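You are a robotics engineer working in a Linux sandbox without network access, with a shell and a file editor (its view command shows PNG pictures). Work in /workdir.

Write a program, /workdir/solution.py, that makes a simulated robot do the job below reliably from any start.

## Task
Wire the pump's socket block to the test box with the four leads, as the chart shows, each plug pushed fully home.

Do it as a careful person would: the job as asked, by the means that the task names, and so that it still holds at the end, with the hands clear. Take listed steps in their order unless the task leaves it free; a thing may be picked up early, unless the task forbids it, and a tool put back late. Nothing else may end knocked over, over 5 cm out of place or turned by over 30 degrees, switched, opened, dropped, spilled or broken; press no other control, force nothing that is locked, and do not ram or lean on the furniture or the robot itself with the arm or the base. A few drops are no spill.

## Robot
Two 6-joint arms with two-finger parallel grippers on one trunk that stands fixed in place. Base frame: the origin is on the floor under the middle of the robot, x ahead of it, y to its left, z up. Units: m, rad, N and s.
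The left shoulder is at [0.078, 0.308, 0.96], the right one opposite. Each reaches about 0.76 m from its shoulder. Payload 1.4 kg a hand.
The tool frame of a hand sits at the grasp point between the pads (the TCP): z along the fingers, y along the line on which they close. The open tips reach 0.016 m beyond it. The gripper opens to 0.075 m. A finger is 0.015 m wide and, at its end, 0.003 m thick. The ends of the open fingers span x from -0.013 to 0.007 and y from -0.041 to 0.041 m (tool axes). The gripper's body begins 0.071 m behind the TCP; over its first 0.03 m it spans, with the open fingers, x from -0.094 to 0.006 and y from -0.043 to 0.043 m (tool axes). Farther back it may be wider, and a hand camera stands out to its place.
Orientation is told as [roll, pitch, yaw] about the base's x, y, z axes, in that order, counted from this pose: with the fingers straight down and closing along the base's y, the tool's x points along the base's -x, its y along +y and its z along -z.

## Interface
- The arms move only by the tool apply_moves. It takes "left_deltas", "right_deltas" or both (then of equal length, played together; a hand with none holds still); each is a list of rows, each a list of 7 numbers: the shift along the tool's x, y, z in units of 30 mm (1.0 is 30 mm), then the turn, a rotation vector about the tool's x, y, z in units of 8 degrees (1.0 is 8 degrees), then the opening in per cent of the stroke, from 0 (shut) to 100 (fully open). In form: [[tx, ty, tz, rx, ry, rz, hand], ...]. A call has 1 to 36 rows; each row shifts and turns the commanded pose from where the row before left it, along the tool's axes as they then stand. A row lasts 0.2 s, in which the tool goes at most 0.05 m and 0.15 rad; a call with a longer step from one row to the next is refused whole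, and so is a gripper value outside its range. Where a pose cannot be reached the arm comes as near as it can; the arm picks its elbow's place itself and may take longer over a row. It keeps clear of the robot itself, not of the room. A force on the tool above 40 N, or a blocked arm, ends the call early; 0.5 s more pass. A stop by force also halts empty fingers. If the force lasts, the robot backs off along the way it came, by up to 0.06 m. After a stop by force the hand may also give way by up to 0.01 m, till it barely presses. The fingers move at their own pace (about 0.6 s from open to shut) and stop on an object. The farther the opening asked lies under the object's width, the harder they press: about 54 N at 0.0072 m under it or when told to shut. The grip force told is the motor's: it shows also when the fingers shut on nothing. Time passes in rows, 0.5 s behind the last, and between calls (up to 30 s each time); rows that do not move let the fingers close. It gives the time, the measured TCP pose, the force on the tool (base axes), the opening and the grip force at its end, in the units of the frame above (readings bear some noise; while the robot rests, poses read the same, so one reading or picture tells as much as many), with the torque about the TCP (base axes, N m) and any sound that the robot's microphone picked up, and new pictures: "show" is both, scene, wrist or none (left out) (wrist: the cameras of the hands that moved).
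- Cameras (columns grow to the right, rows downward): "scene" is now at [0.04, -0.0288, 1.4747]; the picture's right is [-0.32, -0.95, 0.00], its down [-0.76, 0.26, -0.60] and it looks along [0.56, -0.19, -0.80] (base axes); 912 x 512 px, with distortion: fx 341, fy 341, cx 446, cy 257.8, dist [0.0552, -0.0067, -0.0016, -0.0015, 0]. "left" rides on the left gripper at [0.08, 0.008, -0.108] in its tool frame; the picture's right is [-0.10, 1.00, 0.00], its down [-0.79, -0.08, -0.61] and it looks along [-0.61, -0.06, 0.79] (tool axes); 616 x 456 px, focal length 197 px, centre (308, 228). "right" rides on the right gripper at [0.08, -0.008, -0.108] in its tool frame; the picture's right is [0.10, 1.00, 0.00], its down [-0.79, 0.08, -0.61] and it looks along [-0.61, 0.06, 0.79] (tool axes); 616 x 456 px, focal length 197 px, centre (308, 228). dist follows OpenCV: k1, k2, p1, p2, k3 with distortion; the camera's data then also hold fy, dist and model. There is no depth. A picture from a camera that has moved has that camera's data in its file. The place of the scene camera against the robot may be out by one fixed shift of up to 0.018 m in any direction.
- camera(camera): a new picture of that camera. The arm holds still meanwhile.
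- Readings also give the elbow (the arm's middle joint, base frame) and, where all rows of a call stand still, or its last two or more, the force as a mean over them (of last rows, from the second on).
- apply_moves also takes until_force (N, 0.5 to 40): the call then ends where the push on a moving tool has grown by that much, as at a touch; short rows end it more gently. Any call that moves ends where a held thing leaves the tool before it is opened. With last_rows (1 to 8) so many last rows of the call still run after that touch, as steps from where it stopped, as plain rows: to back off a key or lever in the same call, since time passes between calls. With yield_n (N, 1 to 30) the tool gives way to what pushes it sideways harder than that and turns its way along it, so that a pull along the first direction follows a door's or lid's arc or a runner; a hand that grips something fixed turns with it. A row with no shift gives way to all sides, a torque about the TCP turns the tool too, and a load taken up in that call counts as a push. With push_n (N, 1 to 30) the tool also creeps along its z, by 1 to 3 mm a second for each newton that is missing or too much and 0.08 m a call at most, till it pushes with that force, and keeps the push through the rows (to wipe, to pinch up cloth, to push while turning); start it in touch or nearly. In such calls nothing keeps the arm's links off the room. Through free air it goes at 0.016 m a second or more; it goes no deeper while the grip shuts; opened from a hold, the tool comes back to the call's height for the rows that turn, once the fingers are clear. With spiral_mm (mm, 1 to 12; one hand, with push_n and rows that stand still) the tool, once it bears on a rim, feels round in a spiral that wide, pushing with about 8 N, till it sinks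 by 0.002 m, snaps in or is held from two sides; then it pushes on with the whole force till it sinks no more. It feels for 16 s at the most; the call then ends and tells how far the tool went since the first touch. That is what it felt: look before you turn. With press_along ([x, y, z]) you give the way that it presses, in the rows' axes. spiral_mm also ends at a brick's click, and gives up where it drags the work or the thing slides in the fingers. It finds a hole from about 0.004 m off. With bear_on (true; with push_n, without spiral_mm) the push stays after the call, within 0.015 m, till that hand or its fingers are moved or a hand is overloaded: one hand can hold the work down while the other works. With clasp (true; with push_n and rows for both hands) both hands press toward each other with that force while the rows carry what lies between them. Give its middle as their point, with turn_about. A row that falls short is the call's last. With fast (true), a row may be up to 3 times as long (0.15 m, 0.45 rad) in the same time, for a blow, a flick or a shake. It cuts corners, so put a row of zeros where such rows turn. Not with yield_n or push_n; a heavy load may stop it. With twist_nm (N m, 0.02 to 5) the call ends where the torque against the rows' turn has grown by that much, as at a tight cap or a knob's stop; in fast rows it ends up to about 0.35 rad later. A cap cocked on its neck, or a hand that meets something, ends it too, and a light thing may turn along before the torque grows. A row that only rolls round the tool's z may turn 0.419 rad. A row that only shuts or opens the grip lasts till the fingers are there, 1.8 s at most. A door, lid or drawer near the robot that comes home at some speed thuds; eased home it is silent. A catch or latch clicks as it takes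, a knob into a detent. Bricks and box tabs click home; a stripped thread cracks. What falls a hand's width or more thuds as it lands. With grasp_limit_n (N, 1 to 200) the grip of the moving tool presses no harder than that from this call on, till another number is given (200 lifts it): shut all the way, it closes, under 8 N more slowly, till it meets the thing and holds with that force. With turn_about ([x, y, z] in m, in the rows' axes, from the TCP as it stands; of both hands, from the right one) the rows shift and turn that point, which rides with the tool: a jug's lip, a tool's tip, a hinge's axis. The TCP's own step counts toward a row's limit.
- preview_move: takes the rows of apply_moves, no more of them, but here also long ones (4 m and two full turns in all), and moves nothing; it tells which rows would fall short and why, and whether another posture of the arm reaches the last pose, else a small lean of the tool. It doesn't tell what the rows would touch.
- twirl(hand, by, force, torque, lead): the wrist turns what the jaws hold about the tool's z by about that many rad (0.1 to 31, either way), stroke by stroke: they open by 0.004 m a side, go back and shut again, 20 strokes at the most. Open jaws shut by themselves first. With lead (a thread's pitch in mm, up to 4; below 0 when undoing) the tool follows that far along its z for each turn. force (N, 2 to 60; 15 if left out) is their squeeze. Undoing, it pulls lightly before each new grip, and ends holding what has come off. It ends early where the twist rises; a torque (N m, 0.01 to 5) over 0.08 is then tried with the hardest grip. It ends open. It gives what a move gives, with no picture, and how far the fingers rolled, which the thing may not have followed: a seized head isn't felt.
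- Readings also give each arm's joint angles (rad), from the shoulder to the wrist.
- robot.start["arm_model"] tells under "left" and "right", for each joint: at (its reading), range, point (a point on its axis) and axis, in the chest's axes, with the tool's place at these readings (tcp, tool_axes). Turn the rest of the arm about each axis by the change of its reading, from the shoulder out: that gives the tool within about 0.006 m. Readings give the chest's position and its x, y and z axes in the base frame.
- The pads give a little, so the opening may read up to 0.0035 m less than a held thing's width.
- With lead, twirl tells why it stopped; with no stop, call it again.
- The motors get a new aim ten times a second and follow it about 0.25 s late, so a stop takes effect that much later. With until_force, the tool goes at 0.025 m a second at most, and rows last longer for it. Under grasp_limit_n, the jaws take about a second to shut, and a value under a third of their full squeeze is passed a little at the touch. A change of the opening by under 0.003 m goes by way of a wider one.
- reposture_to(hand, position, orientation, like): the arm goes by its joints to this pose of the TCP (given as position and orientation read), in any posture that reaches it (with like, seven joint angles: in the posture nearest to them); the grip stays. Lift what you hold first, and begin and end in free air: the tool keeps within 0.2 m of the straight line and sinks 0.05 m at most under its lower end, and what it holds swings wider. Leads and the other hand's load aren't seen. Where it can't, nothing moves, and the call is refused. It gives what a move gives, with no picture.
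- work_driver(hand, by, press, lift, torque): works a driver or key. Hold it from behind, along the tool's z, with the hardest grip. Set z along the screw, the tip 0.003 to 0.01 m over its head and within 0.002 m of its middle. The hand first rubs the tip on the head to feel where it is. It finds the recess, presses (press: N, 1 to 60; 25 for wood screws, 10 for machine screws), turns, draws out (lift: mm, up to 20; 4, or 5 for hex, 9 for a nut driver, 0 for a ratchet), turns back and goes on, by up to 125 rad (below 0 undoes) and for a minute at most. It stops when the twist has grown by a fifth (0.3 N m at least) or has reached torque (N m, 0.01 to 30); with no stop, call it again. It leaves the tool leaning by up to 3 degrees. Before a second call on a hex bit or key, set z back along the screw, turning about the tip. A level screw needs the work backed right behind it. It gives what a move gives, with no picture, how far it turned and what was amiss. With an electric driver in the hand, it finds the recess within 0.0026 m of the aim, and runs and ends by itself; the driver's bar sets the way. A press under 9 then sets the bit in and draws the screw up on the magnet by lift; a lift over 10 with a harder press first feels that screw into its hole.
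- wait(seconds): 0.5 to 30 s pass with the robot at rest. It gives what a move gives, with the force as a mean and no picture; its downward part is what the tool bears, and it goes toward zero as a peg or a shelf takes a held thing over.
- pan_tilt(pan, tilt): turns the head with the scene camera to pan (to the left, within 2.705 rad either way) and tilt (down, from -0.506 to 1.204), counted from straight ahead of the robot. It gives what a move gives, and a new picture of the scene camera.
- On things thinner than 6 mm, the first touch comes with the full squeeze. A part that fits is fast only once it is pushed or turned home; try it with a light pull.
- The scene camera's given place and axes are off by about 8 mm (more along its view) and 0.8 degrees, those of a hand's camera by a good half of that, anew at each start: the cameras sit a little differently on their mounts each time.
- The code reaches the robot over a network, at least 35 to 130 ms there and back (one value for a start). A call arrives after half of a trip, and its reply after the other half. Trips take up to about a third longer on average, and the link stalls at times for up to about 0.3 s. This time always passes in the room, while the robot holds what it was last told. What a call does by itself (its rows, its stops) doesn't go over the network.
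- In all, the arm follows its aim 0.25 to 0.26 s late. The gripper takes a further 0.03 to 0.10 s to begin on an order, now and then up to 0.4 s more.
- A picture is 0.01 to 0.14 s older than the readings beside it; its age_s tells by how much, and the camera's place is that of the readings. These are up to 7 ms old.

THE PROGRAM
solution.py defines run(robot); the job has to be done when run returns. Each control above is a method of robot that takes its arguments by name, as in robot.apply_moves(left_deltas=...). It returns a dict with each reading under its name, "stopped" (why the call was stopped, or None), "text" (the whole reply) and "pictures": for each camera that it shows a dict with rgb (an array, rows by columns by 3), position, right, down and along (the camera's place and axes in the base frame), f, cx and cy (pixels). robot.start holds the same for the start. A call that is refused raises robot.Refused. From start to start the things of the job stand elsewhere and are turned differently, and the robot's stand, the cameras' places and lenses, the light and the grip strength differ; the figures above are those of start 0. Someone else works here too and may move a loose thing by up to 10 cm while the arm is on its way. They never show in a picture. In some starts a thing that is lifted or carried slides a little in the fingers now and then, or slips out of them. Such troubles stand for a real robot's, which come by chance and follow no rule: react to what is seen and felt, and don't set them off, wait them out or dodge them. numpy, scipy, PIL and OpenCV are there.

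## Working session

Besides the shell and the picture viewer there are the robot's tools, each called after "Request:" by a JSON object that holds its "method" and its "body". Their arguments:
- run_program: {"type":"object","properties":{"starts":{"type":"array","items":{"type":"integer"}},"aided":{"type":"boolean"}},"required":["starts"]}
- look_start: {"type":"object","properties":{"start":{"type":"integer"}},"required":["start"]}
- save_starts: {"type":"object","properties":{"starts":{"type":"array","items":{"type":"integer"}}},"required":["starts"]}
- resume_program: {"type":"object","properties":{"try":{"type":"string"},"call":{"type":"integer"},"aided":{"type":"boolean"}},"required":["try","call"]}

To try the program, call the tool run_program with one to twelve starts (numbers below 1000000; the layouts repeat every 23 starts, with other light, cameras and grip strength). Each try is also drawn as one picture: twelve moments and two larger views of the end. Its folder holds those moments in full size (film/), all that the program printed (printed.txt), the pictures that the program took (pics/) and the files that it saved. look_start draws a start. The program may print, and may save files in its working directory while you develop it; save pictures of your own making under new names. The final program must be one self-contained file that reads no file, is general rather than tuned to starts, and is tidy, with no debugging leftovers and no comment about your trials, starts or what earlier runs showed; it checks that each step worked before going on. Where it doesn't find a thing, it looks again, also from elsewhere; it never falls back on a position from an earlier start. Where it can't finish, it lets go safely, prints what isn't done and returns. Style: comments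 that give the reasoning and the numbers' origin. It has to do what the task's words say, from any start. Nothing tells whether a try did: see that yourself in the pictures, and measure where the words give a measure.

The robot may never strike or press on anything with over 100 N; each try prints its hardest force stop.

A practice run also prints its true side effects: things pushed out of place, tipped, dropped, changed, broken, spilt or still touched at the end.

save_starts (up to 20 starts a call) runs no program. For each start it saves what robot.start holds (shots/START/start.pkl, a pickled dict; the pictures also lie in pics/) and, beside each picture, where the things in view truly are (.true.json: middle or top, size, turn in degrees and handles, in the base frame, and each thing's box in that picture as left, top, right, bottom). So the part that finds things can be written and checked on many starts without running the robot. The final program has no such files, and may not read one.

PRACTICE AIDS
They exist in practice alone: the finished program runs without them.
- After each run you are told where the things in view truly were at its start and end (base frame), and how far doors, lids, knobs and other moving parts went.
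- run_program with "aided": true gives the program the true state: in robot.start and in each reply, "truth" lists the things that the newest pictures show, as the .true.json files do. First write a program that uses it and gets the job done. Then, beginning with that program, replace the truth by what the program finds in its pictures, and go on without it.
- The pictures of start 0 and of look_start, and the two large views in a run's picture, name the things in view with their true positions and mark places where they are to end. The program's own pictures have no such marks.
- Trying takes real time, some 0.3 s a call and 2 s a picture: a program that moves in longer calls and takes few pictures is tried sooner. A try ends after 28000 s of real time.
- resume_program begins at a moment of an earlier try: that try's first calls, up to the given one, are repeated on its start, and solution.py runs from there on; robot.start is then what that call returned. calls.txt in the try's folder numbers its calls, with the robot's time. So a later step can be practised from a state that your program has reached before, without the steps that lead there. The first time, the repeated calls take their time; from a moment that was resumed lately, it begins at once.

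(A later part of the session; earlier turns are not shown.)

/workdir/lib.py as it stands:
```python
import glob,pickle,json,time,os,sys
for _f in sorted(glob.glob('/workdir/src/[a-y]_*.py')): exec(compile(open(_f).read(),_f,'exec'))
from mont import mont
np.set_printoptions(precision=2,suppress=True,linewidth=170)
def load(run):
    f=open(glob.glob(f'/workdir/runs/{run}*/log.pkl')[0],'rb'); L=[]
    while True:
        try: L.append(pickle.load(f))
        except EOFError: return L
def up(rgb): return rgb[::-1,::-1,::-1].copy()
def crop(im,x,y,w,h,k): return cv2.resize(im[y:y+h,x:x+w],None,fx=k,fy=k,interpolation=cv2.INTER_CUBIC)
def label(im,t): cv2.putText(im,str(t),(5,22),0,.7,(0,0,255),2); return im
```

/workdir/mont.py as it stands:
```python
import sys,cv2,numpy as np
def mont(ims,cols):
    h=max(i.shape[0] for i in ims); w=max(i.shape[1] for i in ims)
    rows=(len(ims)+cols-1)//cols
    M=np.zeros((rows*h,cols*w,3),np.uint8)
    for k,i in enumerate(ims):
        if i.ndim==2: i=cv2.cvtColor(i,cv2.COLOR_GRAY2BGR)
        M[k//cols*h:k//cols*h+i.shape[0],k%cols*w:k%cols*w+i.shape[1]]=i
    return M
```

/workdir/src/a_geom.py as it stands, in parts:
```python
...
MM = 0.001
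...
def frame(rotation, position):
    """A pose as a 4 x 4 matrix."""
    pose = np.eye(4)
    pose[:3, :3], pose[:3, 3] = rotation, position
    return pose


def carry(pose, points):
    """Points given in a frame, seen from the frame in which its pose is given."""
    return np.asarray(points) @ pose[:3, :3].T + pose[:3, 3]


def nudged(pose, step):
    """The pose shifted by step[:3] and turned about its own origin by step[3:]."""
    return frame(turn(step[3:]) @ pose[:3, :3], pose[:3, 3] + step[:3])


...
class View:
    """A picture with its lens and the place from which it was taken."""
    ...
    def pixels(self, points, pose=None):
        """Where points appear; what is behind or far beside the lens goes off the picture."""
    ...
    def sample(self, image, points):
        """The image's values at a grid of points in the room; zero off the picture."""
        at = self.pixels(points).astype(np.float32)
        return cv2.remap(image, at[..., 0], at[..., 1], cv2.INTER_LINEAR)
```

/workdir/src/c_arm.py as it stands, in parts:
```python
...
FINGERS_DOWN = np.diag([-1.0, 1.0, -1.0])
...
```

View /workdir/start0/pics/000_scene.png

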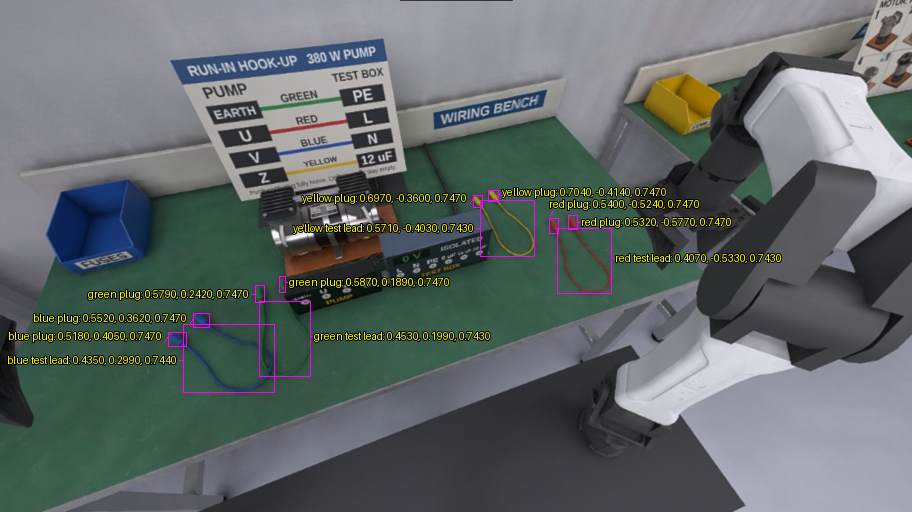

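```bash
cd /workdir && cat > t10.py <<'EOF'
from lib import *
PS=pickle.load(open('v/panels.pkl','rb'))
print(type(PS), PS[0])
for s in range(23):
    T={}
    for cam in ('scene','left','right'):
        for t in json.load(open(f'shots/{s}/pics/000_{cam}.true.json'))['things']:
            if 'plug' in t['name']: T[(t['name'].split()[0],tuple(t['centre']))]=t
    P=PS[s][0] if isinstance(PS[s],tuple) else PS[s]
    print(s,'P',P[:2,3].round(3),' '.join(f"{k[0][0]}({k[1][0]:.2f},{k[1][1]:.2f},{(t['yaw']+90+180)%360-180:.0f})" for k,t in sorted(T.items())))
EOF
python3 t10.py; cat shots/0/pics/000_scene.true.json | head -60; ls v
```

```text
<class 'dict'> [[ 1.   -0.01  0.    0.51]
 [ 0.01  1.    0.    0.14]
 [ 0.    0.    1.    0.78]
 [ 0.    0.    0.    1.  ]]
0 P [0.51 0.14] b(0.52,0.41,39) b(0.55,0.36,36) g(0.58,0.24,8) g(0.59,0.19,7) r(0.53,-0.58,-8) r(0.54,-0.52,-8) y(0.70,-0.36,7) y(0.70,-0.41,7)
1 P [0.5  0.07] b(0.75,0.25,-17) b(0.77,0.30,-17) g(0.63,0.20,16) g(0.64,0.15,16) r(0.54,-0.55,17) r(0.55,-0.60,17) y(0.69,-0.46,-38) y(0.72,-0.41,-38)
2 P [0.49 0.15] b(0.68,0.37,11) b(0.69,0.32,10) g(0.53,0.18,-36) g(0.57,0.20,-30) r(0.61,-0.49,-22) r(0.63,-0.44,-22) y(0.70,-0.35,3) y(0.70,-0.41,2)
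3 P [0.49 0.14] b(0.52,0.35,-33) b(0.55,0.40,-33) g(0.69,0.20,-18) g(0.71,0.25,-18) r(0.76,-0.42,3) r(0.76,-0.48,3) y(0.64,-0.41,-16) y(0.66,-0.36,-17)
4 P [0.51 0.06] b(0.69,0.24,12) b(0.70,0.18,12) g(0.54,0.20,9) g(0.55,0.15,10) r(0.69,-0.52,-17) r(0.71,-0.46,-17) y(0.64,-0.37,8) y(0.65,-0.42,6)
5 P [0.49 0.13] b(0.71,0.31,-29) b(0.74,0.35,-29) g(0.73,0.24,2) r(0.54,-0.57,-6) r(0.55,-0.52,-6) y(0.64,-0.40,-7) y(0.65,-0.35,-7)
6 P [0.5  0.11] b(0.61,0.35,-32) b(0.64,0.40,-32) g(0.66,0.26,21) g(0.68,0.21,21) r(0.71,-0.36,35) r(0.74,-0.40,35) y(0.60,-0.41,-21) y(0.62,-0.36,-21)
7 P [0.49 0.12] b(0.61,0.37,32) b(0.64,0.32,32) g(0.66,0.24,23) g(0.68,0.20,23) r(0.51,-0.50,12) r(0.52,-0.52,29)
8 P [0.5  0.14] b(0.53,0.31,-1) b(0.53,0.36,-1) g(0.62,0.26,21) g(0.63,0.20,21) r(0.71,-0.37,14) r(0.73,-0.43,14) y(0.59,-0.37,-22) y(0.61,-0.32,-22)
9 P [0.51 0.14] b(0.67,0.33,-2) b(0.67,0.39,-2) g(0.50,0.24,24) g(0.53,0.20,24) r(0.62,-0.45,5) r(0.63,-0.50,5) y(0.67,-0.34,4) y(0.68,-0.40,4)
10 P [0.51 0.12] b(0.58,0.40,35) b(0.61,0.35,35) g(0.56,0.25,8) g(0.57,0.20,9) r(0.74,-0.35,36) r(0.77,-0.40,36) y(0.50,-0.41,11) y(0.51,-0.47,11)
11 P [0.53 0.24] b(0.76,0.42,-14) b(0.77,0.47,-14) g(0.66,0.39,3) g(0.66,0.34,3) r(0.56,-0.41,17) r(0.57,-0.47,17) y(0.66,-0.29,22) y(0.68,-0.34,22)
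12 P [0.51 0.12] b(0.54,0.36,39) b(0.57,0.32,39) g(0.66,0.26,3) g(0.66,0.21,3) r(0.70,-0.48,-27) r(0.72,-0.44,-27) y(0.63,-0.44,0) y(0.63,-0.39,0)
13 P [0.5 0.2] b(0.58,0.45,36) b(0.61,0.41,36) g(0.54,0.32,33) g(0.57,0.27,33) r(0.61,-0.46,28) r(0.64,-0.50,28) y(0.53,-0.42,-1) y(0.53,-0.36,-1)
14 P [0.5  0.15] b(0.71,0.40,28) b(0.74,0.35,28) g(0.57,0.15,-17) g(0.59,0.20,-17) r(0.67,-0.54,-22) r(0.69,-0.49,-24) y(0.66,-0.38,22)
15 P [0.5  0.19] b(0.55,0.43,8) b(0.56,0.38,8) g(0.56,0.32,6) g(0.57,0.27,6) r(0.50,-0.51,-27) r(0.52,-0.47,-27) y(0.69,-0.35,-18) y(0.70,-0.30,-18)
16 P [0.51 0.02] b(0.59,0.31,28) b(0.62,0.26,28) g(0.68,0.17,19) g(0.69,0.12,19) r(0.62,-0.66,-31) y(0.69,-0.48,21)
17 P [0.51 0.12] b(0.57,0.36,12) b(0.58,0.31,11) g(0.57,0.17,-7) g(0.57,0.21,-10) r(0.73,-0.43,3) r(0.74,-0.49,3) y(0.58,-0.41,-14) y(0.59,-0.36,-14)
18 P [0.51 0.13] b(0.73,0.22,-10) b(0.74,0.27,-10) g(0.58,0.23,-20) g(0.60,0.28,-20) r(0.73,-0.41,-16) r(0.74,-0.36,-16)
19 P [0.49 0.03] b(0.68,0.17,-2) b(0.68,0.22,-2) g(0.59,0.13,-13) g(0.60,0.18,-13) r(0.72,-0.52,-34) r(0.75,-0.48,-34) y(0.56,-0.46,7) y(0.57,-0.51,7)
20 P [0.49 0.11] b(0.68,0.36,-4) b(0.68,0.41,-4) g(0.57,0.23,17) g(0.58,0.17,18) r(0.58,-0.49,-8) r(0.59,-0.43,-8) y(0.63,-0.39,-15) y(0.64,-0.34,-15)
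21 P [0.52 0.16] b(0.57,0.43,16) b(0.59,0.38,16) g(0.71,0.27,-15) g(0.73,0.32,-15) r(0.57,-0.45,33) r(0.60,-0.49,33) y(0.64,-0.32,21)
22 P [0.51 0.14] b(0.69,0.33,-29) b(0.71,0.38,-29) g(0.56,0.23,-4) g(0.56,0.28,-4) r(0.64,-0.50,-32) r(0.67,-0.46,-32) y(0.54,-0.35,1) y(0.55,-0.40,1)
{"time_s": 0.0, "things": [{"name": "green test lead", "centre": [0.453, 0.199, 0.743], "corners": [[0.384, 0.16, 0.742], [0.564, 0.186, 0.747], [0.556, 0.239, 0.747], [0.369, 0.213, 0.742]], "top_z": 0.747, "box": [259, 301, 310, 376]}, {"name": "green plug", "centre": [0.579, 0.242, 0.747], "size": [0.014, 0.014, 0.052], "yaw": -82.0, "tilt": 90, "foot_top_z": [0.739, 0.755], "box": [255, 285, 264, 302]}, {"name": "green plug", "centre": [0.587, 0.189, 0.747], "size": [0.014, 0.014, 0.052], "yaw": -83.0, "tilt": 90, "foot_top_z": [0.74, 0.754], "box": [279, 276, 285, 292]}, {"name": "red test lead", "centre": [0.407, -0.533, 0.743], "corners": [[0.51, -0.574, 0.747], [0.517, -0.521, 0.747], [0.337, -0.49, 0.742], [0.331, -0.557, 0.742]], "top_z": 0.747, "box": [557, 228, 611, 293]}, {"name": "red plug", "centre": [0.54, -0.524, 0.747], "size": [0.014, 0.014, 0.052], "yaw": -98.0, "tilt": 90, "foot_top_z": [0.74, 0.754], "box": [549, 218, 558, 233]}, {"name": "red plug", "centre": [0.532, -0.577, 0.747], "size": [0.014, 0.014, 0.052], "yaw": -98.0, "tilt": 90, "foot_top_z": [0.74, 0.754], "box": [568, 215, 577, 229]}, {"name": "blue test lead", "centre": [0.435, 0.299, 0.744], "corners": [[0.4, 0.222, 0.745], [0.533, 0.349, 0.747], [0.501, 0.391, 0.747], [0.359, 0.265, 0.745]], "top_z": 0.747, "box": [183, 324, 274, 392]}, {"name": "blue plug", "centre": [0.518, 0.405, 0.747], "size": [0.014, 0.014, 0.052], "yaw": -51.0, "tilt": 90, "foot_top_z": [0.74, 0.754], "box": [168, 332, 186, 346]},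 {"name": "blue plug", "centre": [0.552, 0.362, 0.747], "size": [0.014, 0.014, 0.052], "yaw": -54.0, "tilt": 90, "foot_top_z": [0.739, 0.755], "box": [193, 313, 209, 327]}, {"name": "yellow test lead", "centre": [0.571, -0.403, 0.743], "corners": [[0.495, -0.437, 0.742], [0.681, -0.416, 0.747], [0.675, -0.363, 0.747], [0.487, -0.382, 0.742]], "top_z": 0.747, "box": [480, 200, 534, 256]}, {"name": "yellow plug", "centre": [0.697, -0.36, 0.747], "size": [0.014, 0.014, 0.052], "yaw": -83.0, "tilt": 90, "foot_top_z": [0.74, 0.754], "box": [473, 195, 482, 207]}, {"name": "yellow plug", "centre": [0.704, -0.414, 0.747], "size": [0.014, 0.014, 0.052], "yaw": -83.0, "tilt": 90, "foot_top_z": [0.74, 0.754], "box": [488, 190, 498, 201]}]}a.png
m0.png
m1.png
m2.png
m3.png
panels.pkl
poses.pkl
```

```bash
cd /workdir && cat > t11.py <<'EOF'
from lib import *
PS=pickle.load(open('v/panels.pkl','rb'))
ims=[]
sel=[int(a) for a in sys.argv[1:]]
for s in sel:
    d=pickle.load(open(f'shots/{s}/start.pkl','rb'))
    v=View(d['pictures']['scene']); P=PS[s]
    r,c=np.indices((300,640)); g=np.stack([0.36-r*0.002,0.44-c*0.002,np.full(r.shape,-0.04)],-1)
    im=v.sample(v.rgb,carry(P,g))[...,::-1].copy()
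    im=np.clip(im*1.6,0,255).astype(np.uint8)
    ims.append(label(im,s))
cv2.imwrite('v/a.png',mont(ims,3))
EOF
python3 t11.py 0 1 2 3 4 5 6 7 8 9 10 11
```

```text
(no output)
```

View /workdir/v/a.png

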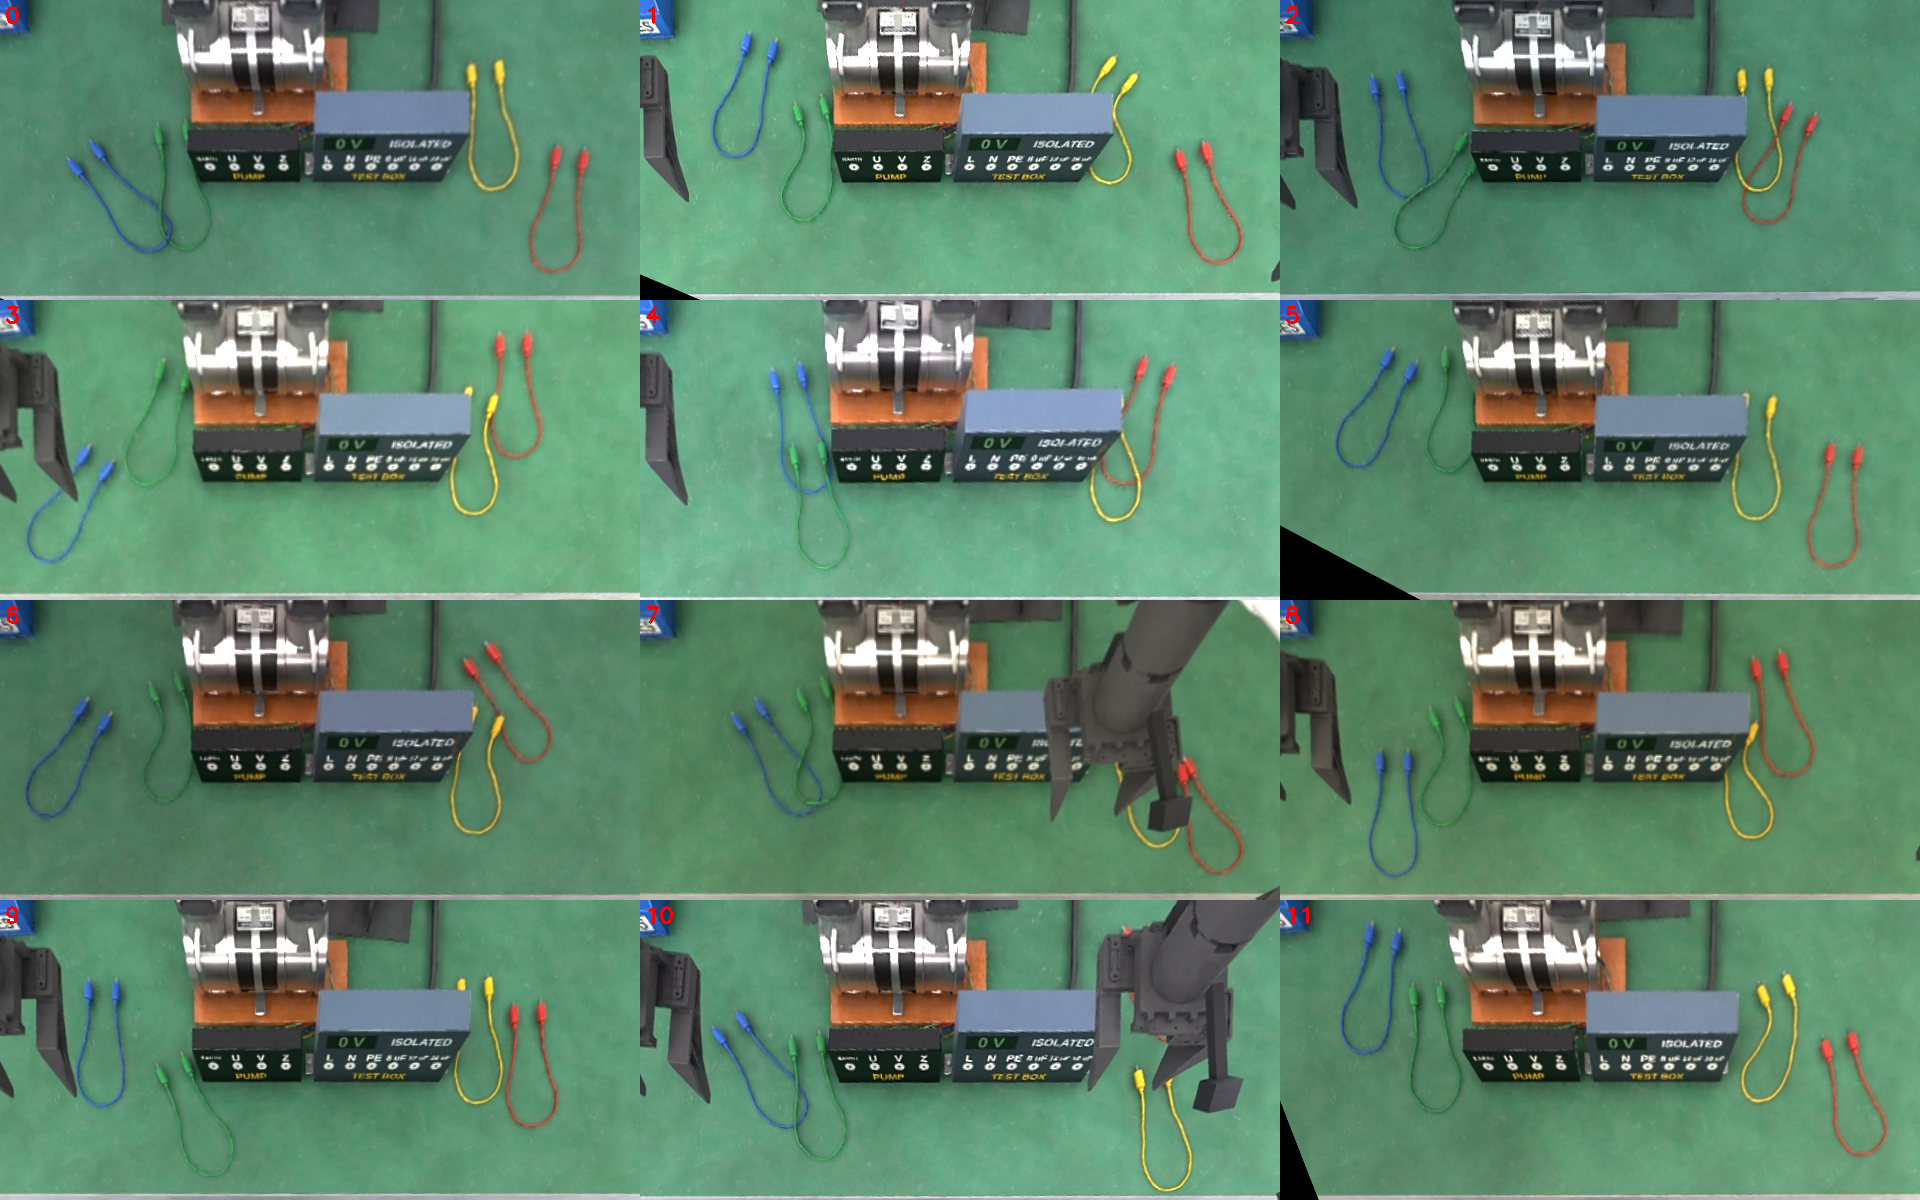

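```bash
cd /workdir && cat > t12.py <<'EOF'
from lib import *
ims=[]
for s,c in ((0,'left'),(1,'right'),(5,'left'),(9,'right')):
    d=pickle.load(open(f'shots/{s}/start.pkl','rb'))
    v=View(d['pictures'][c]); im=up(v.rgb)
    ims.append(label(crop(im,158,80,300,222,3),s))
cv2.imwrite('v/a.png',mont(ims,2))
EOF
python3 t12.py; cat t5.py | head -60; ls runs
```

```text
from lib import *
F=Faces()
out={}
for run in ['004_start0','004_start23','004_start46']:
  LOG=pickle.load(open(f'runs/{run}/log.pkl','rb'))
  P=frame(turn([0,0,np.radians(-2)]),[.5,.125,SOCKET_Z]); res=[]; D={}
  t=time.time()
  for tag,r in LOG:
    if tag!='rnd': continue
    for c,p in r['pictures'].items():
        v=View(p); g=np.linalg.inv(P)@v.pose
        pose,n=F.locate(v,g)
        if pose is None: print('fail'); continue
        for m,e in zip(*F.debug): D.setdefault((round(-m[1]*1000),round(m[2]*1000)),[]).append(e)
        res.append((c,n,gap(v.pose,P@pose),r[c+'_joint angles'],pose,v.pose,r[c+'_wrist_force'],r['cp'],r['cR'],r[c+'_position'],r[c+'_orientation']))
  out[run]=(res,LOG[0][1]['arm_model'])
  print(run,time.time()-t,[x[1] for x in res])
  for c in ('left','right'):
    G=np.array([x[2] for x in res if x[0]==c and x[1]>5])*np.r_[[1000]*3,[57.3]*3]; print(c,G.mean(0),G.std(0))
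  if run=='004_start0':
    for k,e in sorted(D.items()): print(k,len(e),np.mean(e,0),np.std(e,0))
pickle.dump(out,open('v/poses.pkl','wb'))
003_start0
004_start0
004_start23
004_start46
005_start0
006_start0
007_start0
008_start0
```

View /workdir/v/a.png

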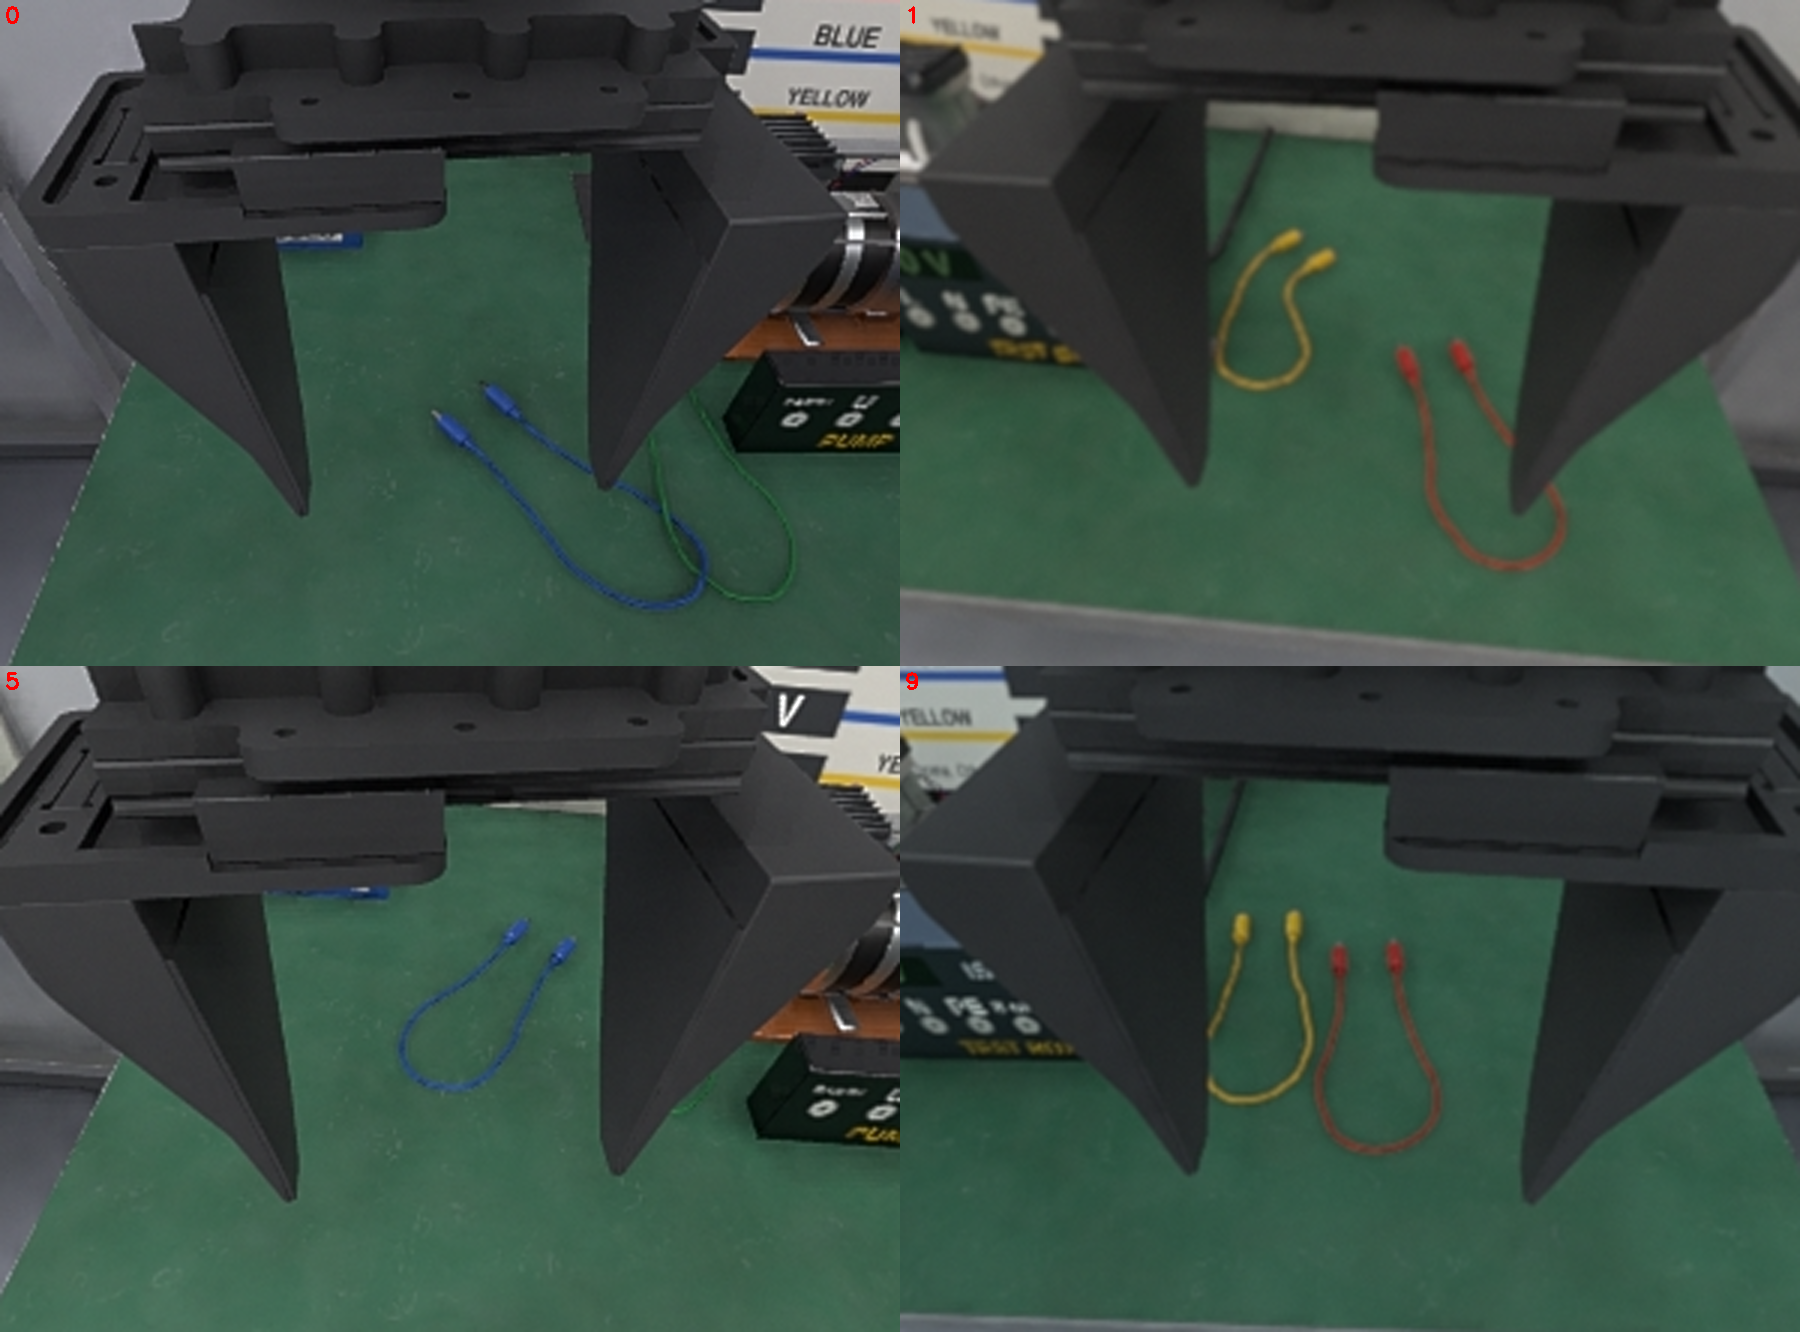

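```bash
cd /workdir && cat > t13.py <<'EOF'
from lib import *
from scipy.spatial import ConvexHull
from scipy.special import expit
def cover(corners, grid, blur):
    sides = ConvexHull(corners).equations
    return expit(-(grid @ sides[:, :2].T + sides[:, 2]).max(-1) / blur)
def finger(sh,side,w):
    a,b,c,x0=sh
    return np.array([[x,side*(w/2*1000+y),z] for z,xs,t in ((16,(x0,7),3),(-24,(a,c),b)) for x in xs for y in (0,t)])*MM
data=[]
for s in range(40):
    d=pickle.load(open(f'shots/{s}/start.pkl','rb'))
    for c in ('left','right'):
        v=View(d['pictures'][c]); axes = Rotation.from_euler("xyz", d[c + "_orientation"]).as_matrix() @ FINGERS_DOWN
        T=frame(axes,d[c+'_position']); M=np.linalg.inv(T)@v.pose
        if s<2: print(M[:3,3]*1000,v.focal,v.centre)
        data.append((s,c,v,M,d[c+'_width']))
def fit(item,sh,x=None):
    s,c,v,M,w=item
    ev=v.rgb[...,1].astype(float)-v.rgb[...,0]
    x=np.zeros(6) if x is None else x
    for rad,blur in ((30,3),(16,1),(16,.5)):
        wins=[]
        for side in (1,-1):
            u=v.pixels([.003,side*(w/2+.002),.009],nudged(M,x)).round().astype(int)
            g=np.mgrid[-rad:rad+1,-rad:rad+1].reshape(2,-1).T; g=g[np.hypot(*g.T)<rad]+u
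            wins.append((side,g,ev[g[:,1],g[:,0]]))
        def res(x,sh=sh):
            out=[]
            for side,g,e in wins:
                m=cover(v.pixels(finger(sh,side,w),nudged(M,x)),g,blur)
                hi=np.percentile(e,70); lo=np.percentile(e,3)
                out.append(np.clip((e-lo)/(hi-lo),0,1.1)-1+m)
            return np.r_[np.concatenate(out)/.3,x[:3]/.005,x[3:]/.008]
        r=least_squares(res,x,x_scale=.005,diff_step=None); x=r.x
    return x,np.sqrt(np.mean((r.fun*.3)**2)),res
sh=np.array([-40,12,7,-8.])
for it in range(3):
    R=[fit(d,sh) for d in data[:60]]
    good=[r for r in R if r[1]<.11]
    X=np.array([r[0] for r in good])*np.r_[[1000]*3,[57.3]*3]
    print(len(good),np.mean([r[1] for r in good]),X.mean(0),X.std(0))
    r=least_squares(lambda p:np.concatenate([g[2](g[0],p) for g in good]),sh); sh=r.x; print(sh)
print([round(r[1],2) for r in R])
for c in ('left','right'):
    X=np.array([r[0] for r,d in zip(R,data) if r[1]<.11 and d[1]==c])*np.r_[[1000]*3,[57.3]*3]; print(c,len(X),X.mean(0),X.std(0))
ims=[]
for r,d in list(zip(R,data))[:12]:
    s,c,v,M,w=d; im=cv2.resize(v.rgb[...,::-1],None,fx=4,fy=4,interpolation=cv2.INTER_CUBIC)
    for side in (1,-1):
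        p=(v.pixels(finger(sh,side,w),nudged(M,r[0]))+.5)*4-.5
        cv2.polylines(im,[cv2.convexHull(p.round().astype(np.int32))],True,(0,0,255),1)
    ims.append(label(im[::-1,::-1][720:1100,920:1560].copy(),f'{s}{c} {r[1]:.2f}'))
cv2.imwrite('v/a.png',mont(ims,3))
EOF
time python3 t13.py
```

```text
[  79.77    7.41 -107.3 ] [196.6 196.6] [307.5 227.5]
[  80.06   -8.07 -107.49] [196.6 196.6] [307.5 227.5]
[  80.2     8.07 -107.44] [196.6 196.6] [307.5 227.5]
[  80.23   -7.1  -107.08] [196.6 196.6] [307.5 227.5]
12 0.10078728888224771 [ 3.58  0.29  4.33  0.21 -0.95  0.08] [4.46 2.92 3.38 0.66 0.45 0.41]
[-41.94  11.38   6.94  -3.83]
33 0.08505943473950316 [ 1.71  0.58  3.71  0.19 -0.65  0.07] [4.71 3.29 4.43 0.48 0.38 0.3 ]
[-42.66  10.71   7.27  -2.66]
33 0.08147602051704478 [ 1.27  0.53  3.13  0.17 -0.43  0.07] [4.68 3.24 4.46 0.44 0.35 0.29]
[-43.51  10.1    7.73  -2.3 ]
[np.float64(0.07), np.float64(0.08), np.float64(0.12), np.float64(0.09), np.float64(0.13), np.float64(0.06), np.float64(0.22), np.float64(0.23), np.float64(0.08), np.float64(0.17), np.float64(0.07), np.float64(0.17), np.float64(0.08), np.float64(0.24), np.float64(0.08), np.float64(0.08), np.float64(0.12), np.float64(0.16), np.float64(0.09), np.float64(0.07), np.float64(0.15), np.float64(0.18), np.float64(0.08), np.float64(0.13), np.float64(0.09), np.float64(0.08), np.float64(0.08), np.float64(0.31), np.float64(0.2), np.float64(0.18), np.float64(0.08), np.float64(0.1), np.float64(0.08), np.float64(0.13), np.float64(0.09), np.float64(0.21), np.float64(0.11), np.float64(0.07), np.float64(0.08), np.float64(0.06), np.float64(0.07), np.float64(0.21), np.float64(0.09), np.float64(0.29), np.float64(0.08), np.float64(0.09), np.float64(0.11), np.float64(0.1), np.float64(0.08), np.float64(0.28), np.float64(0.14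), np.float64(0.06), np.float64(0.19), np.float64(0.3), np.float64(0.08), np.float64(0.15), np.float64(0.15), np.float64(0.16), np.float64(0.08), np.float64(0.21)]
left 21 [ 1.82  0.83  2.31  0.33 -0.44  0.15] [4.57 3.21 4.26 0.36 0.37 0.27]
right 12 [ 0.3   0.01  4.55 -0.11 -0.43 -0.08] [4.7  3.22 4.42 0.42 0.32 0.27]
real	2m30.538s
user	3m42.624s
sys	0m2.081s
```

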